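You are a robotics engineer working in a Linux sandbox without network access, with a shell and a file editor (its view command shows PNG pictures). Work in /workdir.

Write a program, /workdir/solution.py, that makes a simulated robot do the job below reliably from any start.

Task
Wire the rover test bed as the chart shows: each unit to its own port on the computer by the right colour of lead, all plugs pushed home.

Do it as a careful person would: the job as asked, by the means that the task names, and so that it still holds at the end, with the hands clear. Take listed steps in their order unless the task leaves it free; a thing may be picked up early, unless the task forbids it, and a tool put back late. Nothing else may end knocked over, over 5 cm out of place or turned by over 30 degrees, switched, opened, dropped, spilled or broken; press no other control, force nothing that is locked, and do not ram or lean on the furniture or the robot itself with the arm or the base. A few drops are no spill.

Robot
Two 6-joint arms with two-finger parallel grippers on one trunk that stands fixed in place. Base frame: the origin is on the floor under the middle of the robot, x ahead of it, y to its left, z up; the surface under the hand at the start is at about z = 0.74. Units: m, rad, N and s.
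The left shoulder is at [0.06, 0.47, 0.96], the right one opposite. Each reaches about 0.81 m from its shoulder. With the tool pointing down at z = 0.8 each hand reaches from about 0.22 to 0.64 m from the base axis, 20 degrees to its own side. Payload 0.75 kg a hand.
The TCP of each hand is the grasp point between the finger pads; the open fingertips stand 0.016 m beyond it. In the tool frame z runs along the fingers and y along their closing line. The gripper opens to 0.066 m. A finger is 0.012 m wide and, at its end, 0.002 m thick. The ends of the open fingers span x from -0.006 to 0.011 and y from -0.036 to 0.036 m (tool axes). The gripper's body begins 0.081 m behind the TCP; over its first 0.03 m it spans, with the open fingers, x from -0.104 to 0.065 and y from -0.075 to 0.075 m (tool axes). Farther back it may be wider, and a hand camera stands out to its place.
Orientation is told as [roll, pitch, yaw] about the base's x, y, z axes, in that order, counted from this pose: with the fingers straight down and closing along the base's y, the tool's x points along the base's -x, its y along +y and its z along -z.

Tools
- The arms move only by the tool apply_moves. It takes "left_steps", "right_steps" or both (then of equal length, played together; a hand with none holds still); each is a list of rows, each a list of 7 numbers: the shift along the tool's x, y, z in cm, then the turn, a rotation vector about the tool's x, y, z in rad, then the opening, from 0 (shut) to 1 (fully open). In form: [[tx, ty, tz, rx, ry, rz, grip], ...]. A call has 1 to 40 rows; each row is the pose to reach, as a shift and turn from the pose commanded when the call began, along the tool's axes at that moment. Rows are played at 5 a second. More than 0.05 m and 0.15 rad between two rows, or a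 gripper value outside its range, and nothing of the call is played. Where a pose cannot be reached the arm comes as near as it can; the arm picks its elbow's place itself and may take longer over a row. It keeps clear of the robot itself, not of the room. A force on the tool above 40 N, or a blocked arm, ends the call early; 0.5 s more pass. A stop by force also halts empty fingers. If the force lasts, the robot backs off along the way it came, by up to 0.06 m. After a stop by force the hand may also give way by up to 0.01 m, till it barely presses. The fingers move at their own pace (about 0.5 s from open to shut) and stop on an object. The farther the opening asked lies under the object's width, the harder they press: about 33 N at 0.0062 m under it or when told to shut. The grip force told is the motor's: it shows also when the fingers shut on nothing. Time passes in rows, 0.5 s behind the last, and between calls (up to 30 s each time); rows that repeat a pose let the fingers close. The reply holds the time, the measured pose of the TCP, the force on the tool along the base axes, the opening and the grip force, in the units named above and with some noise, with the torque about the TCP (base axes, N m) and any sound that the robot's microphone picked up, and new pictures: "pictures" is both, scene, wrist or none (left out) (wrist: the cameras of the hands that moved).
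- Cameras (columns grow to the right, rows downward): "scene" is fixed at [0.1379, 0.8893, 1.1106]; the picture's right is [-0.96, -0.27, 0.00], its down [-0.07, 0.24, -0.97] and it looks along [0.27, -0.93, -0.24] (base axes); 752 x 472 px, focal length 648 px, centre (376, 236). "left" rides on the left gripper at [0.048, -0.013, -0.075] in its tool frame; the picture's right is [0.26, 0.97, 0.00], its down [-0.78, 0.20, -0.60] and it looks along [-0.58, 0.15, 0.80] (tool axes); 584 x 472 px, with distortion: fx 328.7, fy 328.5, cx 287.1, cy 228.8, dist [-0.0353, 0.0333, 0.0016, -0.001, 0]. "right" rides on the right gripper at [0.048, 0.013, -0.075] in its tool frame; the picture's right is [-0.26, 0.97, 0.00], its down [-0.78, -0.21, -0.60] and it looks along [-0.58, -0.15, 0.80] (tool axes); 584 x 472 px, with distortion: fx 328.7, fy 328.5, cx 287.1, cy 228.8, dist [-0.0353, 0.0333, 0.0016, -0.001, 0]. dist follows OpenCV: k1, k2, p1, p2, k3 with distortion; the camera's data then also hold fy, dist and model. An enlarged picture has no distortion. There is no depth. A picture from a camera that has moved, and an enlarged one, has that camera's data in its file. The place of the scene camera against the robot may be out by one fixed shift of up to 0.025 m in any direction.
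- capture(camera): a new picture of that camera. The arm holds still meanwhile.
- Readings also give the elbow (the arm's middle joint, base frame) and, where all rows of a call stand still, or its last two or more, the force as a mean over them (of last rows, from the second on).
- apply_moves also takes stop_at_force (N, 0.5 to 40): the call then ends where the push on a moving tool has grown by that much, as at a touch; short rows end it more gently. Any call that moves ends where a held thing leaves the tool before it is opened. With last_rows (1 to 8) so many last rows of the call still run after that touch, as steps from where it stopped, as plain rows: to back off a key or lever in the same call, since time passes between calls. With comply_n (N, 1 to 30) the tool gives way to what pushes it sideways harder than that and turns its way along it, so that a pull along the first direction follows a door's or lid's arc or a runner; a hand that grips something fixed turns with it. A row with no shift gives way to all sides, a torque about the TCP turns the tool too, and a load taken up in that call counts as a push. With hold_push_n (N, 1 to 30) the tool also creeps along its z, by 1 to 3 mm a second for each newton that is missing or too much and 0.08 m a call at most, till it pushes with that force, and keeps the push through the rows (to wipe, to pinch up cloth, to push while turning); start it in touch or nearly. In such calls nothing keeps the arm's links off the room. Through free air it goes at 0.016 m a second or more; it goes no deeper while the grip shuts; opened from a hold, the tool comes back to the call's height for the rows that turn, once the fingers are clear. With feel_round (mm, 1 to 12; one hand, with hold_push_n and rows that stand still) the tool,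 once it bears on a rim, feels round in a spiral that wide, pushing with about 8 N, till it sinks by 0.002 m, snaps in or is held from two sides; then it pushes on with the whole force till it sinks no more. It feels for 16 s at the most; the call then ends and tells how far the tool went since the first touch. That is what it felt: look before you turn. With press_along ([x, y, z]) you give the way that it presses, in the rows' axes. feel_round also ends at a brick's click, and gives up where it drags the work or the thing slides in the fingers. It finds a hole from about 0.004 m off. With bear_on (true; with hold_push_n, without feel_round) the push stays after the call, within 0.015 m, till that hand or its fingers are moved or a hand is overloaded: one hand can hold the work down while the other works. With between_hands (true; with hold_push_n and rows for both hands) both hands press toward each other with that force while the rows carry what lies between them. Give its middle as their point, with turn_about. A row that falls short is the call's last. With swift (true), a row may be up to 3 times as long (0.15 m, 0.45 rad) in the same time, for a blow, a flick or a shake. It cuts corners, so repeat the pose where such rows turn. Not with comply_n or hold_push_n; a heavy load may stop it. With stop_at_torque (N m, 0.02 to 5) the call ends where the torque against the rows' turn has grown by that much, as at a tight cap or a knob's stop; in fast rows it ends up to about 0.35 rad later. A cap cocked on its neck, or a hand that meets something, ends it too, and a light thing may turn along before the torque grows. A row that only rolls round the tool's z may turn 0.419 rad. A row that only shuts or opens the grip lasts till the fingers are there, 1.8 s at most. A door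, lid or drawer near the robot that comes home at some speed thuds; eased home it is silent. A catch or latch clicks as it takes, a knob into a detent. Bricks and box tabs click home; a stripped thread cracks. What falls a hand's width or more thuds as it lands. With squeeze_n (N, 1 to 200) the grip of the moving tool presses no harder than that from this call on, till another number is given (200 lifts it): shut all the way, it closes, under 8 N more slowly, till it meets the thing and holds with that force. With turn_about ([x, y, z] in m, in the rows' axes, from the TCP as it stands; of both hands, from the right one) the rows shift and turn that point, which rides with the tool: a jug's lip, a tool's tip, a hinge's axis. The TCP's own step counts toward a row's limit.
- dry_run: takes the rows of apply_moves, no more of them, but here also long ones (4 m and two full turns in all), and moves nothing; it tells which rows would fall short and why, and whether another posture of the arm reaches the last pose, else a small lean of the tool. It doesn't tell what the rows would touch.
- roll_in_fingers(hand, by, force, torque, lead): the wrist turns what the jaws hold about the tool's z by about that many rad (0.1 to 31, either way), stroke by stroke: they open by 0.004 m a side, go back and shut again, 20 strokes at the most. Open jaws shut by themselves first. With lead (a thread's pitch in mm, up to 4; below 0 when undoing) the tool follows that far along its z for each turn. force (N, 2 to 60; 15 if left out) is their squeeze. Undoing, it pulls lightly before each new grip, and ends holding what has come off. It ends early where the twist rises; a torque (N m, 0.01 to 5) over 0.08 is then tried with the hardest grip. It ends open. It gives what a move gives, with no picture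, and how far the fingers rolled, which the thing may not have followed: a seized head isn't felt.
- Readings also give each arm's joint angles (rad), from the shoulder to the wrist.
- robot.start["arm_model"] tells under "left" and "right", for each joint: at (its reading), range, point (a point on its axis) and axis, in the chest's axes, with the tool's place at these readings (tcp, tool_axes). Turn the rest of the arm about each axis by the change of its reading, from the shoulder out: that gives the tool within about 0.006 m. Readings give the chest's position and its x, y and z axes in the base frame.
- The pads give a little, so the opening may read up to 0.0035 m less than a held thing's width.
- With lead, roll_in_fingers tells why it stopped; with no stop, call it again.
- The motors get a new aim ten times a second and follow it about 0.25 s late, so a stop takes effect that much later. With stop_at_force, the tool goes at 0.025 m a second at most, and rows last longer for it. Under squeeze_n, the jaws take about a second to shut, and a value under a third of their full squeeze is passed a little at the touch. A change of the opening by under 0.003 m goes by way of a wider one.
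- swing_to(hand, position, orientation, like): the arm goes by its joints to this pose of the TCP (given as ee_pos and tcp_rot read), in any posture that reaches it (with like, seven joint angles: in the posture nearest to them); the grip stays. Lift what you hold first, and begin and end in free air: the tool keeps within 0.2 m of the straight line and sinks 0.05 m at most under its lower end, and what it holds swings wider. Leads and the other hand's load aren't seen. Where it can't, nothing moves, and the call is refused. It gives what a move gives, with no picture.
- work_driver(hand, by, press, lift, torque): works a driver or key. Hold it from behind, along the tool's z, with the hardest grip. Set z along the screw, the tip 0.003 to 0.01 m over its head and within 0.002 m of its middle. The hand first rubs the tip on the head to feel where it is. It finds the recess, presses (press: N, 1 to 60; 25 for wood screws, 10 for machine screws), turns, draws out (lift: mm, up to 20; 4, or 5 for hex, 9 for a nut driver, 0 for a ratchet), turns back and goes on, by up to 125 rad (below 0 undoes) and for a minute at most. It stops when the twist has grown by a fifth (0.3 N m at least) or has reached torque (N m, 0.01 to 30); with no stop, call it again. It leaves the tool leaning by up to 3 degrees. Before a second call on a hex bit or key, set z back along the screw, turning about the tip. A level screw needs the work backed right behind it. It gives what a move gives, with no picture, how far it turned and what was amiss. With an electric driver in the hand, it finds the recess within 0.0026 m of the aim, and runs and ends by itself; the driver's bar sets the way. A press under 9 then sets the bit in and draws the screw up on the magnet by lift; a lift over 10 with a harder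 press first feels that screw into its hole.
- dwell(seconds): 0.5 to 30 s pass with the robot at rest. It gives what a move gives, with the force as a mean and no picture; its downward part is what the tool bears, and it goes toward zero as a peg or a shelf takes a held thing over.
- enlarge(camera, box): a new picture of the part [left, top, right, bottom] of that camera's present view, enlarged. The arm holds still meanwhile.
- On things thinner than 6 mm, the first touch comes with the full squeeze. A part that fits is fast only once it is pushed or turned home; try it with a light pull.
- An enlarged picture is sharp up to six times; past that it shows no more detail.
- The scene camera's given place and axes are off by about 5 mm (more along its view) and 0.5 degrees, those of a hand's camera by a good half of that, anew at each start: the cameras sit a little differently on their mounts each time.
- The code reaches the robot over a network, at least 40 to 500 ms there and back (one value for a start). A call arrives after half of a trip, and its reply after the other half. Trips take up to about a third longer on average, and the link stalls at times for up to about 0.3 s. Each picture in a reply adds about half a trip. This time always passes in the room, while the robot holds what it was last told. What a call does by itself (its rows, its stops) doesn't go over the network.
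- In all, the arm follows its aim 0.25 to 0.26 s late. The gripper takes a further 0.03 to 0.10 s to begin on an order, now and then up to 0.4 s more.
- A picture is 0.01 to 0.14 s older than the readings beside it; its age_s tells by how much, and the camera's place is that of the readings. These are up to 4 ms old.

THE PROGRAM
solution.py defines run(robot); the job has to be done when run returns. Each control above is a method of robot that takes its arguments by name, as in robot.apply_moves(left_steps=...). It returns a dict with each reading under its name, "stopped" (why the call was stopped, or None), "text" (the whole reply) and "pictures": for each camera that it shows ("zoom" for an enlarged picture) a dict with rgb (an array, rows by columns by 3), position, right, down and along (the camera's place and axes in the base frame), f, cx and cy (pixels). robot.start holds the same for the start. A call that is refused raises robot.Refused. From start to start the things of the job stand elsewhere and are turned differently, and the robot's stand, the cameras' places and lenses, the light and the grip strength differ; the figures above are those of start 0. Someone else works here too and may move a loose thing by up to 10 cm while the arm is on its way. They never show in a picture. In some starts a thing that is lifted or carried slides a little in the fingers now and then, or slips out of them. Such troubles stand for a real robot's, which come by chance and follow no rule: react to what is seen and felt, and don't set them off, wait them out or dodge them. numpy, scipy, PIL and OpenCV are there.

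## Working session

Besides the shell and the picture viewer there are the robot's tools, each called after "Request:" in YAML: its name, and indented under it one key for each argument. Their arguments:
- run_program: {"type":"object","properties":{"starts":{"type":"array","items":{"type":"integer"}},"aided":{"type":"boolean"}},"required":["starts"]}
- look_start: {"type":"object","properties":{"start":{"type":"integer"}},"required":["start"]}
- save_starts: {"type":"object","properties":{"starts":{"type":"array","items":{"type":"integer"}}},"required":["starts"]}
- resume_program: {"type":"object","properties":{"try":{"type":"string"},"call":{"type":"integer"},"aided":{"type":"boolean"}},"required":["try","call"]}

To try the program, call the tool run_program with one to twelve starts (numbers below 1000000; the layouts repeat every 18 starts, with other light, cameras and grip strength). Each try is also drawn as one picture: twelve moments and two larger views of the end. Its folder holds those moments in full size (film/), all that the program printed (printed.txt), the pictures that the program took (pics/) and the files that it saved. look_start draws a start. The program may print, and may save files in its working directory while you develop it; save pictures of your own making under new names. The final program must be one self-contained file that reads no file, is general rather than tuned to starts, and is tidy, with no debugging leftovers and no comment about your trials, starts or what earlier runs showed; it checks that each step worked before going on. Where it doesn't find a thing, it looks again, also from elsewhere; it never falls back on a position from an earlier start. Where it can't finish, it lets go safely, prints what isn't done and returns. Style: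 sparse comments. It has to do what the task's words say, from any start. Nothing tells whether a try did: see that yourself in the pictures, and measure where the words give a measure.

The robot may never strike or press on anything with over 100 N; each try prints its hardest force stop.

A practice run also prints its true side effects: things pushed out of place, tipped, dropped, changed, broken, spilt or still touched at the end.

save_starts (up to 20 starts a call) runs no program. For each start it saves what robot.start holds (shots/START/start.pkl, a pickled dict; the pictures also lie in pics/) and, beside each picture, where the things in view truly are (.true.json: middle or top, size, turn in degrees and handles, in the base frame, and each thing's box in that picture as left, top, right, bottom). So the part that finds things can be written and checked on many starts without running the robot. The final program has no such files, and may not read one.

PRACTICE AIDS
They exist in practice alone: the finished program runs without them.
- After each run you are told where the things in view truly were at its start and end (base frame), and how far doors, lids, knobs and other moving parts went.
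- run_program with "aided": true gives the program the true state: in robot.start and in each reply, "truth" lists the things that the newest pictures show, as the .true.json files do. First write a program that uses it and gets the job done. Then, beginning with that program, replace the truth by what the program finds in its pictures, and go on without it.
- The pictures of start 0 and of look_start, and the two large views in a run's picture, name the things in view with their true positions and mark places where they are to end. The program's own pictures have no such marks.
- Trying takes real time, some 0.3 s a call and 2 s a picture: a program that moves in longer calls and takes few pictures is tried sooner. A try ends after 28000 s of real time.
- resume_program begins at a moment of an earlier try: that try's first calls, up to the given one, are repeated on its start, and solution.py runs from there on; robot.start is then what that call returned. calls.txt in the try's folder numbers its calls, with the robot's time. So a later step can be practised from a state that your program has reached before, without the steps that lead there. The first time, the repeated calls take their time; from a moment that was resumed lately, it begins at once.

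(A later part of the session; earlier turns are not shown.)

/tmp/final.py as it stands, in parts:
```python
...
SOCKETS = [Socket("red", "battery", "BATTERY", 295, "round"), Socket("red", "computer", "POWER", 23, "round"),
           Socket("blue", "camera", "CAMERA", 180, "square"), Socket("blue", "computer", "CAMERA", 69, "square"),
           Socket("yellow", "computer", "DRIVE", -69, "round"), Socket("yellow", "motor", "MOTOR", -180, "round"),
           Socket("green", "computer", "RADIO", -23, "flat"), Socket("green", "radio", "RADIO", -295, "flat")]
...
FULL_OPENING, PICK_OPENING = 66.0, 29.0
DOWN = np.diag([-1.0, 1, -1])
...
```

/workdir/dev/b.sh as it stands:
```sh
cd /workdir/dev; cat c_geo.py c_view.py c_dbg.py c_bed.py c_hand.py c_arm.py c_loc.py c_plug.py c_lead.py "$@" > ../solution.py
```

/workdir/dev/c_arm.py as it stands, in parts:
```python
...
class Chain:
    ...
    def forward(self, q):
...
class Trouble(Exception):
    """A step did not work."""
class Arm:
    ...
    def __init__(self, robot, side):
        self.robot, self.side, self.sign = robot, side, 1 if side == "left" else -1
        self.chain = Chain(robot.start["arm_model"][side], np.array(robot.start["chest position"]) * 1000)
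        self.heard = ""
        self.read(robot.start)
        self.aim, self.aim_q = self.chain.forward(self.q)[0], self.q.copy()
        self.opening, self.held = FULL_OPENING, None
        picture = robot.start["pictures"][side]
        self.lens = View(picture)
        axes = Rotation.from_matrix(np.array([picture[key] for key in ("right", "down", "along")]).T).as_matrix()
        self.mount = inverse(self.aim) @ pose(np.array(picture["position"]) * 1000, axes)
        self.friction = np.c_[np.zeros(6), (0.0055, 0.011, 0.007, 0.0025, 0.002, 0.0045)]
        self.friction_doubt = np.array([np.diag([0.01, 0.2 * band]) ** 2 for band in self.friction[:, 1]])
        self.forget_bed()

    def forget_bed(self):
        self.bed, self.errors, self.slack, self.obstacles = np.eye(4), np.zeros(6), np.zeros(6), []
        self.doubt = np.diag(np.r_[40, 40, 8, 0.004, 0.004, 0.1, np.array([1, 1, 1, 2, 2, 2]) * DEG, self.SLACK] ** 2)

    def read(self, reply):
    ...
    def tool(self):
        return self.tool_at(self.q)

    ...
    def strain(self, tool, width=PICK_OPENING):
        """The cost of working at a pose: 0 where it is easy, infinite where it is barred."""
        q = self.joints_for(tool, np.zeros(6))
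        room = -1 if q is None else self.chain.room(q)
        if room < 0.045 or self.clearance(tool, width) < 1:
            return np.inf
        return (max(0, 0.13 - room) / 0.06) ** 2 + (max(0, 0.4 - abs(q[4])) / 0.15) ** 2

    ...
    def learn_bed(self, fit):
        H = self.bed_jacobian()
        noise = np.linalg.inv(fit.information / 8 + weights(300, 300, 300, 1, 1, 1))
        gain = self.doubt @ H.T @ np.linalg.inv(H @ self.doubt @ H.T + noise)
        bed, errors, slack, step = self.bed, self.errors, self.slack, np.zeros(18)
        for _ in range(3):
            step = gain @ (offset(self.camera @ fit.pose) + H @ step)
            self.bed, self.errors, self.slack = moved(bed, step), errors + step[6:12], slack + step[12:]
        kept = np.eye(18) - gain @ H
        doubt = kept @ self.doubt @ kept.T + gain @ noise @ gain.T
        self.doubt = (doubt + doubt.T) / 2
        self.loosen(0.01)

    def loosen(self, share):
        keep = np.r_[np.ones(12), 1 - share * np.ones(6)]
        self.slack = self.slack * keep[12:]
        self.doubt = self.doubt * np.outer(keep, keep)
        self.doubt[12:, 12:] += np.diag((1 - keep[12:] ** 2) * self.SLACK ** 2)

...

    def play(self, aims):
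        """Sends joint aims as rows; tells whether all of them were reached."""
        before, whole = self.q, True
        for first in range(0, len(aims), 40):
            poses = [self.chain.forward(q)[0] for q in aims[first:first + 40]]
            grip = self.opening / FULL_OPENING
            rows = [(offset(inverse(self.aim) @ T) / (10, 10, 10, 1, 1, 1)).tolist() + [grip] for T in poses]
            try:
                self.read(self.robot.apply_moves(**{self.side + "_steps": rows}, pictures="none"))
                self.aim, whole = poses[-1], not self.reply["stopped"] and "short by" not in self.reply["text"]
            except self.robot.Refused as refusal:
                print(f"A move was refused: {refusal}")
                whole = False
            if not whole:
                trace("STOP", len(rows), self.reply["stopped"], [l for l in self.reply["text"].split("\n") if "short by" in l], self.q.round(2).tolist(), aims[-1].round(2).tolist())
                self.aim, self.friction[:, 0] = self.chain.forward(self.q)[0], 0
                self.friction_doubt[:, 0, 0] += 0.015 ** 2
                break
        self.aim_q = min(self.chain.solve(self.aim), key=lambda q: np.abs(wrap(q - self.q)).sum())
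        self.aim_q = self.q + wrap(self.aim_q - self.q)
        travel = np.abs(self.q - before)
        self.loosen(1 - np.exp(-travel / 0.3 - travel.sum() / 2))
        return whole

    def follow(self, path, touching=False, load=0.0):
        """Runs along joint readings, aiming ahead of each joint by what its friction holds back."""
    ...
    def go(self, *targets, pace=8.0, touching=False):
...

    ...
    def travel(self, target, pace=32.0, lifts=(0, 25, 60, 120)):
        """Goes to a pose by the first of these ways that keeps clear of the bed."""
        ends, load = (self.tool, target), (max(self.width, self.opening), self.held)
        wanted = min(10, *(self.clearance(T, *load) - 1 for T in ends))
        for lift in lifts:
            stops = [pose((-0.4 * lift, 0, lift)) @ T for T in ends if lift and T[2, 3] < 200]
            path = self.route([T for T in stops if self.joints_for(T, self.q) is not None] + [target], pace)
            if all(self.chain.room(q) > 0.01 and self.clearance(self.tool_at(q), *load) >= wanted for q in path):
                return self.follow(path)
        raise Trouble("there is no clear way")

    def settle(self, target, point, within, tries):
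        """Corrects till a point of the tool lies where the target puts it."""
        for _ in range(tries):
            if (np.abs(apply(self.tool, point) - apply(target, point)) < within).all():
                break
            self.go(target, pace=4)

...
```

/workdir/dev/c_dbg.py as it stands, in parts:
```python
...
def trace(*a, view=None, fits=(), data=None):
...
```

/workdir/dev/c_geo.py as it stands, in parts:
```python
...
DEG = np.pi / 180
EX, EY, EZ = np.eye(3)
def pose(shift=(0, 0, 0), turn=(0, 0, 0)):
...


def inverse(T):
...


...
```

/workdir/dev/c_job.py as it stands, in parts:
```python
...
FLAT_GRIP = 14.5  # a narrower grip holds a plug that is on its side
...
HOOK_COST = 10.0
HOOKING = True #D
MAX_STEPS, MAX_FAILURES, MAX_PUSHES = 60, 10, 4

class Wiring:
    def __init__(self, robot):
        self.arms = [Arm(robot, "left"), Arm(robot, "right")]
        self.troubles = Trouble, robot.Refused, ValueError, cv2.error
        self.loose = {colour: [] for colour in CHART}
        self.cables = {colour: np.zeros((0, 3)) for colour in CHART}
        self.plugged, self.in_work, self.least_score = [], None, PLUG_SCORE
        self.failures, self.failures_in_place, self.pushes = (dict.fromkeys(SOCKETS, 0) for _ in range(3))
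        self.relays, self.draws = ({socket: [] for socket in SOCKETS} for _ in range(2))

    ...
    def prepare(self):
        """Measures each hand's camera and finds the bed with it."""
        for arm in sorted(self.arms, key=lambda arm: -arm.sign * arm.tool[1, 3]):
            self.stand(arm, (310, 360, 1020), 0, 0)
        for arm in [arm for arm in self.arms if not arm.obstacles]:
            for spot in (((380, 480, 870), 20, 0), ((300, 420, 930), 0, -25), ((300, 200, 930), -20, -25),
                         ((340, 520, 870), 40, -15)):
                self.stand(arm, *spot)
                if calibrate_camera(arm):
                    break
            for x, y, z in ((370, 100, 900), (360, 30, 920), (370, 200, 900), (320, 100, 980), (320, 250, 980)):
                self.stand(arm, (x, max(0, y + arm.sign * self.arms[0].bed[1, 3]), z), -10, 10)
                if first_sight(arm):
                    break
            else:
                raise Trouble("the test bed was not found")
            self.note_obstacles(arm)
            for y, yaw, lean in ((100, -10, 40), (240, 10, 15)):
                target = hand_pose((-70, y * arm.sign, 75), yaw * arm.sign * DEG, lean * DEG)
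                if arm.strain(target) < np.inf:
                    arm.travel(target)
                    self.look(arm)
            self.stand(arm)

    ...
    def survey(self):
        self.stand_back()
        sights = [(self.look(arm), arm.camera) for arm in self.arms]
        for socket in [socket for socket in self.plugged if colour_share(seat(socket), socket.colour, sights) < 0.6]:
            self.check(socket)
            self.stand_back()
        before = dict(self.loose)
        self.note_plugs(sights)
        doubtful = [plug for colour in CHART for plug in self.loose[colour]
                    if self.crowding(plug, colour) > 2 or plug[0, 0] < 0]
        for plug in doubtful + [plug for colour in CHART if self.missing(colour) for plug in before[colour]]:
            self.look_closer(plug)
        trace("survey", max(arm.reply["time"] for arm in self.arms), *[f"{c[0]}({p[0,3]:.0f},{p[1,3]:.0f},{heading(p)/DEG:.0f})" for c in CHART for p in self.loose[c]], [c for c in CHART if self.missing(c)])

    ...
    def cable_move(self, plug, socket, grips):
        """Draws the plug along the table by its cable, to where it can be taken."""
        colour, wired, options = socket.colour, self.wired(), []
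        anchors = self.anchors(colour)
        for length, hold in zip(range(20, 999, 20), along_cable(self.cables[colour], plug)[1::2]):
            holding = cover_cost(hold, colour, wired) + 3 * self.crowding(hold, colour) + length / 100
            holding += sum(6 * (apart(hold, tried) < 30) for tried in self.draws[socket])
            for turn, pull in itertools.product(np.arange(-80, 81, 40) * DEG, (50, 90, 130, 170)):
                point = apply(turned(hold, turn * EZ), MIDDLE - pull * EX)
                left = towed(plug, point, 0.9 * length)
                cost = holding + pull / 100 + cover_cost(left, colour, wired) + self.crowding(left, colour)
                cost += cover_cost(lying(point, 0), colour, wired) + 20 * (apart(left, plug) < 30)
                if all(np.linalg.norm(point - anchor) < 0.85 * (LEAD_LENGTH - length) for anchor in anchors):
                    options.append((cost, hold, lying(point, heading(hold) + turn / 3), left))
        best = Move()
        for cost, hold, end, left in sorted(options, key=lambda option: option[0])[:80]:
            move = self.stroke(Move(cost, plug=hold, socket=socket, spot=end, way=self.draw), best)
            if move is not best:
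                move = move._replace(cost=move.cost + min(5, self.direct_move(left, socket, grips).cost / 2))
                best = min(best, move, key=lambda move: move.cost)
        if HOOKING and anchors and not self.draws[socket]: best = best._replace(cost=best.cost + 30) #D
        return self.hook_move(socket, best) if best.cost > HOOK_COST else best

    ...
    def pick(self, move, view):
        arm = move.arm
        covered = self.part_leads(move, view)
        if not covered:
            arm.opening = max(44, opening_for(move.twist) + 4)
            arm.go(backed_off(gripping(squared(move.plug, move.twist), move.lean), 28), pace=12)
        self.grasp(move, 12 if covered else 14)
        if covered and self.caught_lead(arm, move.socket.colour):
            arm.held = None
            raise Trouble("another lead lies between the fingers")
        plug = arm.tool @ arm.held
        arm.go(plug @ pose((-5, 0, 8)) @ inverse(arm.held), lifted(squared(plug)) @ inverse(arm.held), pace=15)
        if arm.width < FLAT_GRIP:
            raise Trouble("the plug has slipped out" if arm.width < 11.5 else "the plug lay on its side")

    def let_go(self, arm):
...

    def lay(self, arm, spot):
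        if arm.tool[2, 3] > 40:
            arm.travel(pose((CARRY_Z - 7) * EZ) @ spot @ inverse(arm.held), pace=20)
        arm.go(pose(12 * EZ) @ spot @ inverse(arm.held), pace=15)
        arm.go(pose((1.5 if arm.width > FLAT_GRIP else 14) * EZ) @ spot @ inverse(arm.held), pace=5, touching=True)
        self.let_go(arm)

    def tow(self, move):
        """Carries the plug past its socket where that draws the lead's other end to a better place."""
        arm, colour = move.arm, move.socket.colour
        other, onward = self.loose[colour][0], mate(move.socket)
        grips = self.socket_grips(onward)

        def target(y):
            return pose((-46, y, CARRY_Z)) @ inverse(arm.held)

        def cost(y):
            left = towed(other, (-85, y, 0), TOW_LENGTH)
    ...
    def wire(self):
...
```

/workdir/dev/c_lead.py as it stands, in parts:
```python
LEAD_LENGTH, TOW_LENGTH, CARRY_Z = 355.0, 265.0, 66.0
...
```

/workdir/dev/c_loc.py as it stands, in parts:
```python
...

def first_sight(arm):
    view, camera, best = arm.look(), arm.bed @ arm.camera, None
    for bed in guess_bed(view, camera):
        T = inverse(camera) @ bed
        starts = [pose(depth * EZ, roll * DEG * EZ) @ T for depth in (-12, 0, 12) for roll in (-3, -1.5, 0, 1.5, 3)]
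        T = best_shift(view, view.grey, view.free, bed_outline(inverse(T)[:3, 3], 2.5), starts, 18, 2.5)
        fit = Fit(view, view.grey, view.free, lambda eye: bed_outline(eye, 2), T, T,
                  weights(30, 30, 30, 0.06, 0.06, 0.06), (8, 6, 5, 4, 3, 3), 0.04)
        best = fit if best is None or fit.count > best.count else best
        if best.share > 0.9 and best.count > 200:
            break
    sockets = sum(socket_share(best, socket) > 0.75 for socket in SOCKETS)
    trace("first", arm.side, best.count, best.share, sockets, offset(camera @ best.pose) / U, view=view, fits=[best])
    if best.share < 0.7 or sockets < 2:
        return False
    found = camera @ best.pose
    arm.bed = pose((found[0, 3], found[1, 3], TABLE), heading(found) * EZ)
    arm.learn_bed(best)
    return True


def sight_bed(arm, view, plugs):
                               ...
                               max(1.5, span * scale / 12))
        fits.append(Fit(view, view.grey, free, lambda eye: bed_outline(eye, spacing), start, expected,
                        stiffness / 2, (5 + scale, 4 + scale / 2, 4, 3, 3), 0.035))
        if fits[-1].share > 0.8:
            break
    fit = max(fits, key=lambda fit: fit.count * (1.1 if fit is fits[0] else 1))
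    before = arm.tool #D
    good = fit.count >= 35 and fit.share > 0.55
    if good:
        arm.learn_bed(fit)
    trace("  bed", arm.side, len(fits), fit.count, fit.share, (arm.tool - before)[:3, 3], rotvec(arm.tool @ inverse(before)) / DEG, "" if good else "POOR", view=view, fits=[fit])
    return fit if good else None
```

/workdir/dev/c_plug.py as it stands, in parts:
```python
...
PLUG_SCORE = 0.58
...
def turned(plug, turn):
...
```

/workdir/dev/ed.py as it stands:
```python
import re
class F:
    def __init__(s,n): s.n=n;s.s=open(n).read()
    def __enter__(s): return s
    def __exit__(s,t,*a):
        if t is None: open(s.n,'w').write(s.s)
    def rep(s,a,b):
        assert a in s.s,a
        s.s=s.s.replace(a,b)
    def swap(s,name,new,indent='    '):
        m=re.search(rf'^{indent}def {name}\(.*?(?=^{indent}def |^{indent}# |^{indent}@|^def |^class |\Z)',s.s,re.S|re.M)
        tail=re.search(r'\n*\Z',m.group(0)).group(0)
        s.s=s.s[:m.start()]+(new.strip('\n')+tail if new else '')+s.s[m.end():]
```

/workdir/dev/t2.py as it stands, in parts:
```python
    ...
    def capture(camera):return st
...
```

Request:
run_program:
  starts: [30,41]
  aided: true

```text
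start 30: the program ran to its end; ended at 49 s after 162 calls; force stops 0; side effects: none; picture: runs/026_start30/film.png
truly, at the start (base frame, m): blue lead middle [0.286, 0.058, 0.743]; blue plug middle [0.407, 0.052, 0.747], turned -125.0 degrees; blue plug middle [0.332, -0.054, 0.747], turned -125.0 degrees; red lead middle [0.349, 0.38, 0.743]; red plug middle [0.461, 0.422, 0.747], turned -102.0 degrees; red plug middle [0.434, 0.295, 0.747], turned -102.0 degrees; green lead middle [0.343, -0.132, 0.743]; green plug middle [0.459, -0.087, 0.747], turned -105.0 degrees; green plug middle [0.424, -0.213, 0.747], turned -105.0 degrees; yellow lead middle [0.259, 0.174, 0.744]; yellow plug middle [0.35, 0.253, 0.747], turned -80.0 degrees; yellow plug middle [0.368, 0.123, 0.747], turned -84.0 degrees
truly, at the end (base frame, m): blue lead middle [0.286, 0.058, 0.743]; blue plug middle [0.407, 0.052, 0.747], turned -125.0 degrees; blue plug middle [0.332, -0.054, 0.747], turned -125.0 degrees; red lead middle [0.349, 0.38, 0.743]; red plug middle [0.461, 0.422, 0.747], turned -102.0 degrees; red plug middle [0.434, 0.295, 0.747], turned -102.0 degrees; green lead middle [0.343, -0.132, 0.743]; green plug middle [0.459, -0.087, 0.747], turned -105.0 degrees; green plug middle [0.424, -0.213, 0.747], turned -105.0 degrees; yellow lead middle [0.259, 0.174, 0.744]; yellow plug middle [0.35, 0.253, 0.747], turned -80.0 degrees; yellow plug middle [0.368, 0.123, 0.747], turned -84.0 degrees
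right 0 0.05 XXXXXX....XXX
right 0 0.5 XXXXXXX...XXX
right 0 0.9 XXXXXX....XXX
swing [10.3 18.3 -6.9 -8.6  9.9 -1.9] 17.6 time: 17.6 left_ee_pos: [0.3125, 0.3601, 1.0336] left_tcp_rot: [-0.007, -0.004, 0.003] left_contact_
right 1 0.05 XXXX....XXXXX
right 1 0.5 XXXX...XXXXXX
right 1 0.9 XXXX....XXXXX
left 0 0.05 XXX.X....XXXX
left 0 0.5 XXXXX....XXXX
left 0 0.9 XXXXXX...XXXX
swing [ 1.5 13.3 -5.  -0.5  0.5 -0.3] 40.0 time: 40.0 left_ee_pos: [0.2433, 0.3048, 1.099] left_tcp_rot: [0.002, 0.196, -0.875] left_contact_fo
left 1 0.05 XXXXX....XXXX
left 1 0.5 XXXX.....XXXX
left 1 0.9 XXXXX....XXXX

start 41: the program ran to its end; ended at 62 s after 162 calls; force stops 0; side effects: none; picture: runs/026_start41/film.png
truly, at the start (base frame, m): blue lead middle [0.329, -0.165, 0.744]; blue plug middle [0.402, -0.068, 0.747], turned -70.0 degrees; blue plug middle [0.447, -0.19, 0.747], turned -69.0 degrees; red lead middle [0.28, 0.11, 0.743]; red plug middle [0.357, 0.202, 0.747], turned -73.0 degrees; red plug middle [0.395, 0.078, 0.747], turned -73.0 degrees; green lead middle [0.375, -0.314, 0.743]; green plug middle [0.469, -0.24, 0.747], turned -85.0 degrees; green plug middle [0.481, -0.37, 0.747], turned -85.0 degrees; yellow lead middle [0.361, -0.063, 0.743]; yellow plug middle [0.448, 0.019, 0.747], turned -80.0 degrees; yellow plug middle [0.471, -0.109, 0.747], turned -80.0 degrees
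truly, at the end (base frame, m): blue lead middle [0.329, -0.165, 0.744]; blue plug middle [0.402, -0.068, 0.747], turned -70.0 degrees; blue plug middle [0.447, -0.19, 0.747], turned -69.0 degrees; red lead middle [0.28, 0.11, 0.743]; red plug middle [0.357, 0.202, 0.747], turned -73.0 degrees; red plug middle [0.395, 0.078, 0.747], turned -73.0 degrees; green lead middle [0.375, -0.314, 0.743]; green plug middle [0.469, -0.24, 0.747], turned -85.0 degrees; green plug middle [0.481, -0.37, 0.747], turned -85.0 degrees; yellow lead middle [0.361, -0.063, 0.743]; yellow plug middle [0.448, 0.019, 0.747], turned -80.0 degrees; yellow plug middle [0.471, -0.109, 0.747], turned -80.0 degrees
right 0 0.05 XXXXX...XXXXX
right 0 0.5 XXXXX..XXXXXX
right 0 0.9 XXXXX...XXXXX
swing [ 1.9 15.  -5.6  0.8  2.2 -8.8] 20.9 time: 20.9 left_ee_pos: [0.3101, 0.3615, 1.0357] left_tcp_rot: [-0.011, -0.005, 0.003] left_contact_
right 1 0.05 XXXX....XXXXX
right 1 0.5 XXXX...XXXXXX
right 1 0.9 XXXX....XXXXX
left 0 0.05 XXXXX....XXXX
left 0 0.5 XXXX.....XXXX
left 0 0.9 XXXXX....XXXX
swing [ 2.2 19.  -5.9 -4.8  6.9 -0.1] 49.5 time: 49.5 left_ee_pos: [0.2462, 0.3036, 1.0968] left_tcp_rot: [0.009, 0.199, -0.871] left_contact_f
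left 1 0.05 XXXXXX...XXXX
left 1 0.5 XXXX.....XXXX
left 1 0.9 XXXXX....XXXX
```

```bash
cd /workdir; cat dev/x3.py; grep -nE " (82[0-9]|83[0-2])\.[0-9] s" runs/024_start80/calls.txt; grep -c "on its side" runs/0{17,18,19,20,24}_*/log.txt | grep -v ":0"
```

```text
def settle(arm, target, within, tries=4):
    for _ in range(tries):
        miss = apply(arm.tool, arm.focus) - apply(target, arm.focus)
        if (np.abs(miss) < within).all():
            break
        arm.go(target)
    miss = apply(arm.tool, arm.focus) - apply(target, arm.focus)
    trace("settle", _, miss)


def sight_plug(arm, colour, plug, span):
    view = arm.look(apply(plug, GRIP_POINT), 2.2)
    fit = fit_plug(view, colour, inverse(arm.camera) @ plug, weights(20, 20, 3, .03, .03, .3), span, [d * DEG * EZ for d in (-8, 0, 8)])
    trace("plug", colour, fit.count, fit.share, offset(inverse(plug) @ arm.camera @ fit.pose) / U, view=view, fits=[fit])
    return arm.camera @ fit.pose
U = np.array([1, 1, 1, DEG, DEG, DEG])

def both(arm, colour, held, zoom=1.8):
    view = arm.look(apply(arm.tool @ held, (0, 0, 8)), zoom)
    fit = fit_plug(view, colour, inverse(arm.mount) @ held, weights(3, 1, 3, .02, .1, .02), 4)
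    held = arm.mount @ fit.pose
    bed = sight_bed(arm, view, without_plug(view, view.free.copy(), fit.pose, colour))
    trace("held", fit.count, fit.share, apply(inverse(held), PINCH), "in bed", offset(arm.tool @ held) / U, arm.reply[arm.side + "_contact_force"], view=view, fits=[fit] + ([bed] if bed else []), data=dict(colour=colour, camera=arm.camera, mount=arm.mount))
    return held


def run(robot):
    arms = [Arm(robot, s) for s in ("left", "right")]
    for a in arms:
        a.go(hand_pose((330, 400 * a.sign, 1000), 0, 0))
    x = max(t["centre"][0] for t in robot.start["truth"] if t["name"] == "blue plug")
    a, colour = (arms[0], "red") if x < .38 else (arms[1], "green") if x < .43 else (arms[0], "blue")
    a.go(hand_pose((380, 480 * a.sign, 860), 20 * DEG * a.sign, 0))
    calibrate_camera(a)
    a.go(hand_pose((370, 120 * a.sign, 900), -10 * DEG * a.sign, 10 * DEG))
    first_sight(a, 740)
    lean = (38 if colour == "blue" else 28) * DEG
    s = CHART[colour][0]
    t = max([t for t in robot.start["truth"] if t["name"] == colour + " plug"], key=lambda t: t["centre"][1] * a.sign)
    P = inverse(a.bed) @ pose(np.array(t["centre"]) * 1e3, (t["yaw"] + 90) * DEG * EZ) @ pose(14 * EX)
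    grip = lambda h: hand_pose(apply(P, GRIP_POINT) + h * EZ, heading(P), lean)
    a.go(grip(45))
    sight_bed(a, a.look())
    P = sight_plug(a, colour, P, 25)
    a.opening = 32
    a.go(grip(16)); settle(a, grip(16), 1.5)
    P = sight_plug(a, colour, P, 5)
    a.go(grip(1), pace=5); settle(a, grip(0), 1)
    a.set_opening(0)
    held = inverse(a.tool) @ P
    a.go(grip(40), pace=10)
    tip = TIPS[colour][0]
    at = lambda x, y=0, z=0: pose((x - tip, s.y + y, SOCKET_Z + z)) @ inverse(held)
    a.focus = apply(held, tip * EX)
    a.go(at(-25))
    held = both(a, colour, held, 1.5)
    a.go(at(-10), pace=5); settle(a, at(-10), 1)
    held = both(a, colour, held, 1.5)
    a.focus = apply(held, tip * EX)
    keys = set(a.reply)
    def show(*x): trace(*x, apply(a.tool, a.focus), a.reply[a.side + "_contact_force"], a.reply["stopped"], {k: a.reply[k] for k in set(a.reply) - keys if "joints" not in k})
    for y, z in ((1.2, 0), (-2, 0), (3, 0), (-4, 0), (0, 1), (0, -2), (0, 2), (0, -3), (0, 3), (0, -4)):
        a.go(at(-4, y, z), pace=3)
        settle(a, at(-3, y, z), np.array([1.5, .5, .5]), 6)
        for x in (0, 6):
            a.follow(a.route([at(x, y, z)], 1.5)); show(x, y, z)
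        a.go(at(-7), pace=3)
    settle(a, at(-3), np.array([1.5, .5, .5]), 6)
    for x in (-5, 0, 3, 6, 9, 12, 15, 5, 0, -4):
        a.follow(a.route([at(tip + x)], 2)); show(x)
    held = both(a, colour, held, 1.5)
    a.set_opening(26)
    a.go(pose((-20, 0, 40)) @ a.tool, pace=8)
    a.set_opening(66)
    view = a.look((0, s.y, 40), 2); sight_bed(a, view)
    sight_plug(a, colour, pose((0, s.y, 40)), 5)
491:491 820.3 s apply_moves
492:492 821.5 s apply_moves
493:493 822.7 s apply_moves
494:494 824.6 s apply_moves
495:495 828.0 s apply_moves
496:496 828.3 s capture
497:497 829.0 s capture
498:498 831.0 s enlarge
runs/019_start33/log.txt:1
runs/024_start80/log.txt:8
```

```bash
cd /workdir/dev; cat > /tmp/e2.py <<'E'
import sys; sys.path.insert(0,'.')
from ed import F
with F('c_arm.py') as f:
    f.rep("                return self.follow(path)\n","                return self.follow(self.swing_over(path))\n")
    f.rep('''    def settle(self''','''    def swing_over(self, path):
        """Rows do not lead through a straight wrist: does a path up to just past that and gives the rest."""
        bends = np.array([q[4] for q in path]) * np.sign(self.q[4])
        if bends.min() > -0.03:
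            return path
        first, last = np.argmax(bends < 0.05), np.argmax(bends <= max(-0.05, bends.min()))
        if first:
            self.follow(path[:first])
        q = path[last] + self.friction[:, 0]
        T = self.chain.forward(q)[0]
        turn = Rotation.from_matrix(T[:3, :3] @ DOWN).as_euler("xyz")
        self.read(self.robot.swing_to(hand=self.side, position=(T[:3, 3] / 1000).tolist(), orientation=turn.tolist(),
                                      like=np.insert(q, 2, 0).tolist()))
        trace("  swing", (self.q - q) * 1000, self.tool[:3, 3], self.reply["stopped"], self.width)
        if self.reply["stopped"]:
            self.aim_here()
            raise Trouble("the arm was stopped on its way")
        self.aim, self.aim_q = T, q
        return self.swing_over(path[last:])

    def settle(self''')
    f.rep('''                self.aim, self.friction[:, 0] = self.chain.forward(self.q)[0], 0
                self.friction_doubt[:, 0, 0] += 0.015 ** 2
''','''                self.aim_here()
''')
    f.rep('''    def play(self''','''    def aim_here(self):
        self.aim, self.aim_q, self.friction[:, 0] = self.chain.forward(self.q)[0], self.q, 0
        self.friction_doubt[:, 0, 0] += 0.015 ** 2

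    def play(self''')
    f.rep("        self.opening, self.held = FULL_OPENING, None\n","        self.opening, self.held, self.missed_sights = FULL_OPENING, None, 0\n")
    f.rep("        self.loosen(0.01)\n","        self.loosen(0.01)\n        self.missed_sights = 0\n")
with F('c_loc.py') as f:
    f.rep("def first_sight(arm):","def first_sight(arm, empty_sockets):")
    f.rep("sockets < 2:","sockets < empty_sockets // 4:")
    f.rep('''    if good:
        arm.learn_bed(fit)
''','''    arm.missed_sights += 1
    if good:
        arm.learn_bed(fit)
''')
with F('c_job.py') as f:
    f.rep("HOOKING = True #D\n","")
    f.rep("        if HOOKING and anchors and not self.draws[socket]: best = best._replace(cost=best.cost + 30) #D\n","")
    f.rep("first_sight(arm):","first_sight(arm, len(SOCKETS) - len(self.plugged)):")
    f.rep('''for arm in self.arms]
        for socket in [socket for socket in self.plugged if colour''','''for arm in self.arms]
        for arm in self.arms:
            if arm.missed_sights > 2:
                arm.forget_bed()
                raise Trouble("the test bed is not where it was seen")
        for socket in [socket for socket in self.plugged if colour''')
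    f.rep('''        if arm.width < FLAT_GRIP:
            raise Trouble("the plug has slipped out" if arm.width < 11.5 else "the plug lay on its side")
''','''        if arm.width < 11.5:
            raise Trouble("the plug has slipped out")
        if arm.width < FLAT_GRIP and move.spot is None:
            raise Trouble("the plug lay on its side")
''')
    f.swap('lay','''
    def lay(self, arm, spot):
        """Lays the held plug down; one that is on its side is tipped over, to either side by turns."""
        if arm.tool[2, 3] > 40:
            arm.travel(pose((CARRY_Z - 7) * EZ) @ spot @ inverse(arm.held), pace=20)
        end = pose(1.5 * EZ) @ spot @ inverse(arm.held)
        if arm.width < FLAT_GRIP:
            self.tipping *= -1
            ends = [pose(10 * EZ) @ turned(spot, self.tipping * roll * DEG * EX) @ inverse(arm.held)
                    for roll in (55, 45, -55, -45, 35, -35, 0)]
            end = next((T for T in ends if arm.strain(pose(-2 * EZ) @ T) < np.inf), ends[-1])
            trace("  tipping", self.tipping, [i for i, T in enumerate(ends) if T is end])
            arm.travel(pose(20 * EZ) @ end, pace=15)
        arm.go(pose(10 * EZ) @ end, pace=15)
        arm.go(end, pace=5, touching=True)
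        self.let_go(arm)
''')
    f.rep("self.plugged, self.in_work, self.least_score = [], None, PLUG_SCORE","self.plugged, self.in_work, self.least_score, self.tipping = [], None, PLUG_SCORE, 1")
E
python3 /tmp/e2.py; cat > x5.py <<'E'


def run(robot):
    job = Wiring(robot)
    job.plugged = [s for s in SOCKETS if s.y != 69]
    job.wire()
E
sh b.sh c_job.py x5.py
```

```text
(no output)
```

Request:
resume_program:
  try: "024_start80"
  call: 495
  aided: true

```text
start 80: the program crashed; ended at 828 s after 0 calls; force stops 0; side effects: none; picture: runs/027_start80/film.png
truly, at the start (base frame, m): blue lead middle [0.372, -0.136, 0.743]; blue plug middle [0.448, -0.064, 0.747], turned -71.0 degrees; blue plug middle [0.491, -0.187, 0.747], turned -71.0 degrees; red lead middle [0.26, 0.133, 0.743]; red plug middle [0.338, 0.224, 0.747], turned -73.0 degrees; red plug middle [0.376, 0.099, 0.747], turned -74.0 degrees; green lead middle [0.317, -0.15, 0.744]; green plug middle [0.438, -0.126, 0.747], turned -114.0 degrees; green plug middle [0.384, -0.245, 0.747], turned -114.0 degrees; yellow lead middle [0.265, 0.003, 0.743]; yellow plug middle [0.379, 0.042, 0.747], turned -104.0 degrees; yellow plug middle [0.347, -0.084, 0.747], turned -104.0 degrees
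truly, at the end (base frame, m): blue lead middle [0.466, 0.037, 0.772]; blue plug middle [0.522, 0.16, 0.78], turned 90.0 degrees; blue plug middle [0.352, -0.003, 0.749], turned -140.0 degrees; red lead middle [0.447, 0.14, 0.767]; red plug middle [0.521, 0.275, 0.78], turned -90.0 degrees; red plug middle [0.519, 0.004, 0.78], turned -91.0 degrees; green lead middle [0.449, -0.176, 0.786]; green plug middle [0.52, -0.043, 0.78], turned -89.0 degrees; green plug middle [0.52, -0.314, 0.78], turned -91.0 degrees; yellow lead middle [0.453, -0.102, 0.782]; yellow plug middle [0.521, -0.089, 0.78], turned -90.0 degrees; yellow plug middle [0.518, -0.199, 0.78], turned -92.0 degrees
Traceback (most recent call last):
  File "solution.py", line 1853, in run
    job = Wiring(robot)
  File "solution.py", line 1078, in __init__
    self.arms = [Arm(robot, "left"), Arm(robot, "right")]
                 ~~~^^^^^^^^^^^^^^^
  File "solution.py", line 495, in __init__
    picture = robot.start["pictures"][side]
              ~~~~~~~~~~~~~~~~~~~~~~~^^^^^^
KeyError: 'left'
```

```bash
cd /workdir/dev; cat > x5.py <<'E'


def run(robot):
    for s in ("left", "right"):
        robot.start["pictures"][s] = robot.capture(camera=s)["pictures"][s]
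        robot.swing_to(hand=s, position=robot.start[s + "_ee_pos"], orientation=robot.start[s + "_tcp_rot"], like=robot.start[s + "_joint angles"])
    job = Wiring(robot)
    job.plugged = [s for s in SOCKETS if s.y != 69]
    job.wire()
E
sh b.sh c_job.py x5.py
```

```text
(no output)
```

Request:
resume_program:
  try: "024_start80"
  call: 495
  aided: true

```text
start 80: the program ran to its end; ended at 1720 s after 475 calls; force stops 0; side effects: none; picture: runs/028_start80/film.png
truly, at the start (base frame, m): blue lead middle [0.372, -0.136, 0.743]; blue plug middle [0.448, -0.064, 0.747], turned -71.0 degrees; blue plug middle [0.491, -0.187, 0.747], turned -71.0 degrees; red lead middle [0.26, 0.133, 0.743]; red plug middle [0.338, 0.224, 0.747], turned -73.0 degrees; red plug middle [0.376, 0.099, 0.747], turned -74.0 degrees; green lead middle [0.317, -0.15, 0.744]; green plug middle [0.438, -0.126, 0.747], turned -114.0 degrees; green plug middle [0.384, -0.245, 0.747], turned -114.0 degrees; yellow lead middle [0.265, 0.003, 0.743]; yellow plug middle [0.379, 0.042, 0.747], turned -104.0 degrees; yellow plug middle [0.347, -0.084, 0.747], turned -104.0 degrees
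truly, at the end (base frame, m): blue lead middle [0.411, 0.078, 0.761]; blue plug middle [0.522, 0.16, 0.78], turned 90.0 degrees; blue plug middle [0.352, 0.05, 0.755], turned -126.0 degrees; red lead middle [0.449, 0.14, 0.761]; red plug middle [0.521, 0.275, 0.78], turned -89.0 degrees; red plug middle [0.519, 0.004, 0.78], turned -92.0 degrees; green lead middle [0.45, -0.176, 0.787]; green plug middle [0.52, -0.043, 0.78], turned -88.0 degrees; green plug middle [0.52, -0.314, 0.78], turned -91.0 degrees; yellow lead middle [0.45, -0.109, 0.782]; yellow plug middle [0.521, -0.089, 0.78], turned -90.0 degrees; yellow plug middle [0.518, -0.199, 0.78], turned -92.0 degrees
A step did not work: the test bed was not found.
A step did not work: the test bed was not found.
A step did not work: the test bed was not found.
A step did not work: the test bed was not found.
A step did not work: the test bed was not found.
A step did not work: the test bed was not found.
A step did not work: the test bed was not found.
A step did not work: the test bed was not found.
A step did not work: the test bed was not found.
A step did not work: the test bed was not found.
A step did not work: the plug lay on its side.
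A step did not work: the plug lay on its side.
A step did not work: there is no clear way.
A step did not work: the plug lay on its side.
A step did not work: the plug lay on its side.
A step did not work: the plug lay on its side.
A step did not work: the plug lay on its side.
A step did not work: the blue plug does not lie as it was seen.
A step did not work: the blue plug does not lie as it was seen.
A step did not work: the plug lay on its side.
A step did not work: the fingers did not close on the blue plug alone.
Not done: the blue plug is not home in CAMERA on the computer.
```

```bash
cd /workdir; grep -h " first " runs/028_start80/log.txt | head -8;  grep -h " first " runs/028_start80/log.txt | tail -3; grep -h " first " runs/02[04]_*/log.txt | awk '{print $4,$5,$6}' | tr '\n' ';'; grep -vE " first | fingers |inspect|order|bed " runs/028_start80/log.txt | cut -c1-170 | tr -s ' '
```

```text
#3 first left 206 0.75 1 [538.  -23.7 745.6   2.   -2.2  -2.5]
#7 first right 104 0.30 0 [ 474.8 -118.9  738.6   -4.7    1.1   -8.6]
#8 first right 99 0.31 0 [475.2 -25.3 743.8  -2.4  -0.3  -1.3]
#9 first right 78 0.48 0 [516.6 -39.1 737.7   0.5   4.9  -3.5]
#10 first right 216 0.57 0 [516.8 -40.3 722.1   0.1   5.9  -2.3]
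#11 first right 107 0.44 0 [521.  -31.1 723.5   0.9   2.1  -2.6]
#13 first right 161 0.55 0 [525.2 -39.1 728.1   0.9   5.5  -2.7]
#14 first right 86 0.25 0 [482.2 -25.6 734.9   1.5  -4.4   4.5]
#65 first right 86 0.37 0 [519.5 -34.6 711.4  -2.8 -18.8  -3.6]
#67 first right 176 0.57 0 [527.6 -39.3 726.1   0.5   5.2  -3.2]
#68 first right 291 0.70 1 [521.1 -40.2 725.3  -0.    5.7  -2.6]
267 0.96 4;266 0.96 3;225 0.93 3;258 1.00 3;334 0.98 4;333 1.00 5;361 0.97 5;226 0.90 3;195 0.93 2;249 0.92 3;242 0.94 3;285 0.99 4;361 0.97 5;239 0.90 4;382 0.97 5;286 0.97 4;300 0.99 4;231 0.96 3;280 0.96 3;225 0.92 3;306 1.00 4;230 0.95 3;256 0.93 3;323 1.00 5;249 0.93 3;276 1.00 3;359 0.97 5;239 0.90 4;281 0.99 3;243 0.99 3;271 0.95 4;258 0.99 3;242 0.93 3;235 0.90 2;371 0.97 5;280 1.00 4;228 0.90 3;284 0.99 4;348 0.95 5;254 0.93 4;387 0.97 5;248 0.98 3;375 0.98 5;261 0.91 3;257 0.93 3;321 1.00 5;256 0.93 3;99 0.44 1;398 0.97 5; survey 1092.80 b(-191,27,131) []
 plan blue 69 right 2.42 lean 18 twist 0 (-191,27,131) (-158,-42,-61) 
#73 no bed
 hover [ 5.1 0.6 0.2 0.7 -1.1 -2. ]
#74 near [0.69, 0.7, 0.71, 0.73, 0.7, 0.7, 1.0] 111 [-2.7 0.6 1.9 90.2 3.8 -2. ] [-194. 28. 8.3 42.6 93.9 99.5]
 grip [ 1.1 -0.6 -0.1] 12.70 [-3.5 -5.6 2.1]
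 tipping -1 [5]
 swing [ -6.1 16.6 1.9 -50.1 4.9 51.2] [-169.7 -27.6 64.5] None 12.70
 swing [ 8.4 21.6 0.3 12.9 -8.1 -2.4] [-241.8 -112.9 171.6] None 65.80
 survey 1142.30 b(-139,-20,-26) []
 plan blue 69 left 0.00 lean 33 twist 0 (-139,-20,-26) None 
#78 NOTFOUND
#79 near [0.8, 0.28, 0.87, 0.81, 0.86, 0.79, 0.82] 48 [ -0.7 3.6 1.2 -62.8 4.1 -5.5] [-137.7 -16.3 7.7 -60. 22.2 -26.3]
 hover [ -0.7 3.6 1.2 -62.8 4.1 -5.5]
 parting 0 [4.0, 4.0, 4.0, 4.0, 4.0]
#80 near [0.99] 103 [-3.7 1.4 4.8 -4. -3. 12.8] [-138.1 -10.2 9. -61.1 26.9 -12.6]
 grip [ 0.4 -1.3 1.2] 12.90 [ 1.3 -4.2 0. ]
#81 caught [0 0 0]
 TROUBLE the plug lay on its side
 tipping 1 [4]
 survey 1181.80 b(-152,-2,-16) []
 plan blue 69 left 0.00 lean 33 twist 0 (-152,-2,-16) None 
 hover [ 7.8 3.1 -0.7 15.7 -5.5 -13.5]
#85 near [0.76, 0.75, 0.59, 0.78, 0.87, 0.51, 0.59] 81 [ -8.8 -3.2 3.8 -80.4 14.5 12.3] [-153.8 0.3 8.4 -60.6 27.2 -14.4]
 grip [ 1.1 0.8 -0.5] 12.90 [-0.2 -0.8 0.4]
 TROUBLE the plug lay on its side
 tipping -1 [5]
 TROUBLE there is no clear way
 survey 1219.20 b(-165,11,-25) []
 plan blue 69 left 0.85 lean 11 twist 0 (-207,28,-5) (-214,72,-32) CABLE draw 
 cable 28 0.05 3.26
 grip [ 1.2 -0.3 -0.2] 2.60 [-3.1 3. 4. ]
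 drawn 2.60 [ 2.3 -6.1 -3.2]
 survey 1240.90 b(-175,48,-41) []
 plan blue 69 left 0.10 lean 27 twist 0 (-175,48,-41) None 
 hover [ 3.1 0.2 -0.8 5. -5.1 -10.8]
#92 near [0.49, 0.62, 0.48, 0.63, 0.91, 0.52, 0.87] 86 [ -5.7 -0.6 2.2 -65.9 16.6 13.8] [-176.6 50.2 8.2 -47.4 38.1 -33.9]
 grip [-0.2 0. -0.7] 12.90 [ 0.4 0.7 -0.8]
 TROUBLE the plug lay on its side
 tipping 1 [5]
 survey 1275.90 b(-189,47,-39) []
 plan blue 69 left 0.09 lean 30 twist 0 (-189,47,-39) None 
#96 NOTFOUND
#97 near [0.72, 0.84, 0.87, 0.79, 0.87, 0.52, 0.89] 48 [ -5.4 1.5 2.2 113.4 2.2 -17.9] [-192.6 51.3 9.8 115. -35.6 -45. ]
 hover [ -5.4 1.5 2.2 113.4 2.2 -17.9]
#98 near [0.95] 95 [ 2.8 -1.7 0.6 0.2 0.7 0.4] [-190.9 49.9 7.3 115.2 -35.7 -44. ]
 grip [-0.8 -1.3 0.3] 12.90 [-1.7 4.9 1.6]
 TROUBLE the plug lay on its side
 tipping -1 [4]
 swing [ 7.5 8.3 3.9 115.2 7.8 -111.3] [-214.8 65.8 81. ] None 12.70
 swing [-5.3 21.9 -0.2 -1.3 -2.7 -6.2] [-230.4 173.6 159.4] None 65.80
 survey 1314.90 b(-206,55,-58) []
 plan blue 69 left 0.92 lean 0 twist 0 (-232,92,-23) (-224,135,-50) CABLE draw 
 cable 32 -0.08 0.85
 grip [-0.1 -0.1 0.4] 2.60 [-1.5 2.4 3.1]
 drawn 2.60 [ 2.9 -4.8 -3.8]
 survey 1337.80 b(-201,98,-70) []
 plan blue 69 left 0.44 lean 42 twist 0 (-201,98,-70) None 
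 swing [ 10.2 1.9 13.5 17.9 12. -10.1] [-232.2 175.4 106.2] None 65.70
 hover [10.8 4.8 1.5 7. 0.5 13.3]
#105 near [0.24, 0.46, 0.93, 0.86, 0.47, 0.31, 0.69] 84 [-14.3 -0.6 1.9 -51.7 21.3 -0.6] [-200.8 100.8 9.9 -33.2 44.9 -52. ]
 grip [ 0.8 0.6 -0.2] 12.90 [ 0. -2.6 0.2]
 TROUBLE the plug lay on its side
 swing [ 5.8 7.8 2.7 27.2 3.6 -27. ] [-222.2 122.6 87.2] None 12.90
 tipping 1 [6]
 swing [ -7.7 25.6 1.7 -20.4 -6.9 15.6] [-232. 158.5 110.6] None 65.90
 survey 1383.70 b(-213,96,-65) []
 plan blue 69 left 1.13 lean 39 twist 0 (-213,96,-65) None 
 swing [ 4.3 4.4 14.3 14.8 4.7 -20. ] [-242.3 149.8 74.5] None 65.90
 hover [-15.3 1.5 -3.1 0.6 -9.6 167.6]
 plan blue 69 right 2.65 lean 6 twist 0 (-218,110,103) (-158,18,-60) 
 swing [ -3.7 25.5 -0.3 -69.4 1.9 73.7] [-244.7 168.3 102.2] None 65.90
#109 no bed
 hover [ -0.1 1.2 2.7 -6.7 9.6 -169.6]
 plan blue 69 left 2.65 lean 12 twist 0 (-219,110,-67) (-158,18,-60) ASIDE
 hover [16.1 -0.5 -0.6 1.7 3.7 -4.6]
#111 near [0.68, 0.68, 0.52, 0.59, 0.94, 0.44, 0.57] 96 [ -3.4 1.5 0.1 -69.2 10.5 13.4] [-213.2 98.4 7.2 -45.4 47.3 -49.1]
 grip [-0.6 -0.4 -0.8] 12.90 [-2.3 5.8 1.8]
 tipping -1 [4]
 survey 1438.30 b(-154,18,-32) []
 plan blue 69 left 0.00 lean 33 twist 0 (-154,18,-32) None 
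 hover [-17.6 7.1 -3.9 3. -22.7 167.2]
 plan blue 69 right 2.73 lean 6 twist 0 (-166,33,137) (-121,-10,-48) 
#115 no bed
 hover [ -3.3 3.6 5.9 -7.9 34.9 -171.9]
 plan blue 69 left 2.67 lean 18 twist 0 (-166,27,-39) (-121,-10,-48) ASIDE
 hover [14.7 0.5 -1.3 7.1 -2.3 -5.2]
#117 near [0.43, 0.54, 0.94, 0.64, 0.97, 0.63, 0.51] 93 [ -3. 1.1 1.2 -63.1 12. 14.2] [-156. 20.7 8. -53.8 34. -25.7]
 grip [ 1.3 -0.5 -0.6] 12.90 [ 1.1 -2.2 0. ]
 tipping 1 [4]
 survey 1489.40 b(-120,-8,-33) []
 plan blue 69 left 0.00 lean 33 twist 0 (-120,-8,-33) None 
 hover [ 6. 0.4 -0.2 2.6 -4.8 -11.5]
#121 near [0.16, 0.13, 0.85, 0.82, 0.89, 0.14, 0.48] 82 [ -8.8 -0.7 3. -49. 16. 12.7] [-121.3 -5.6 9.1 -37.6 30.9 -29.5]
 grip [-0.4 -0.2 -2.1] 12.90 [ 0.5 -2.3 0.4]
 TROUBLE the plug lay on its side
 tipping -1 [6]
 survey 1525.60 b(-135,-1,-8) []
 plan blue 69 left 0.00 lean 33 twist 0 (-135,-1,-8) None 
#125 NOTFOUND
#126 near [0.75, 0.73, 0.7, 0.79, 0.36, 0.69, 0.8] 46 [ 23.6 1.8 -13.1 34.7 -5.2 -30. ] [-111.5 -2.8 -6.2 33.2 -8.4 -37.6]
 hover [ 23.6 1.8 -13.1 34.7 -5.2 -30. ]
 plan blue 69 left 5.70 lean 11 twist 0 (-149,24,-23) (-173,66,-36) CABLE draw 
 TROUBLE the blue plug does not lie as it was seen
 survey 1544.30 b(-135,-3,-13) []
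 plan blue 69 left 0.72 lean 11 twist 0 (-180,8,-23) (-204,50,-36) CABLE draw 
 cable 24 0.30 4.00
 grip [-1.4 0.1 -0.3] 2.90 [-2.8 3.5 4.4]
 drawn 2.90 [ 3.4 -5.8 -2.5]
 survey 1566.50 b(-165,24,-43) []
 plan blue 69 left 0.01 lean 30 twist 0 (-165,24,-43) None 
 hover [-22.4 6.1 -4.7 -7.2 -23.8 165.7]
 plan blue 69 right 2.91 lean 18 twist 0 (-177,44,124) (-196,-13,-72) 
#133 no bed
 hover [ -3.9 2.1 3.7 -2.4 22.7 -170.2]
 plan blue 69 left 2.94 lean 18 twist 0 (-178,39,-48) (-196,-13,-72) ASIDE
 hover [20.5 -1.8 -1.3 5.6 0.5 -7.3]
 plan blue 69 left 2.90 lean 18 twist 0 (-165,22,-55) (-196,-13,-72) ASIDE
 TROUBLE the blue plug does not lie as it was seen
 survey 1599.40 b(-164,24,-41) []
 plan blue 69 left 0.01 lean 30 twist 0 (-164,24,-41) None 
 hover [ 2.3 1.3 -0.4 6.8 -2.9 -11.4]
#138 near [0.84, 0.86, 0.48, 0.71, 0.92, 0.56, 0.85] 86 [ -5.2 -1.6 2.3 -72.3 10.8 12.8] [-166.3 26.4 8.6 -53.4 38.2 -32.6]
 grip [-0.5 0.4 -1. ] 12.90 [-0.6 2.7 0.1]
 TROUBLE the plug lay on its side
 tipping 1 [5]
 survey 1634.20 b(-177,25,-33) []
 plan blue 69 left 7.06 lean 11 twist 0 (-216,49,-23) (-209,92,-50) CABLE draw 
 cable 28 0.19 0.38
 grip [ 0.2 -0.4 0.8] 2.30 [-1.3 5.5 2.7]
 drawn 2.20 [ 2.8 -5.4 -2.9]
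 survey 1656.50 b(-177,59,-52) []
 plan blue 69 left 0.32 lean 27 twist 0 (-177,59,-52) None 
 hover [ 0.8 -1.9 -0.7 0.7 -5.9 -15.5]
#145 near [0.14, 0.08, 0.44, 0.85, 0.83, 0.47, 0.14] 86 [ 17.6 -1.4 -13. 30.6 32. -8.4] [-170.9 39.8 -6.2 49.9 5.1 -70. ]
 grip [ 0.5 -0.2 1.2] 6.80 [-1.8 5.2 9.4]
 survey 1686.10 b(-173,55,-53) []
 survey 1686.10 b(-172,55,-53) []
 BLIND HOOK blue (np.float64(20.218203993284472), '(-164,111,-40)', '(-279,207,-40)')
 grip [ 1.5 -0.4 0.8] 0.00 [ 1.3 -0.4 6.9]
#151 hooked [-289. 215.7 1.1] [ 3.2 -3.2 -3.8]
 survey 1718.50 b(-174,56,-53) []
```

```bash
cd /workdir; python3 dev/m.py 4 0.8 runs/028_start80/dbg/{010,076,077,085,114,117,125,145}.jpg
```

```text
(no output)
```

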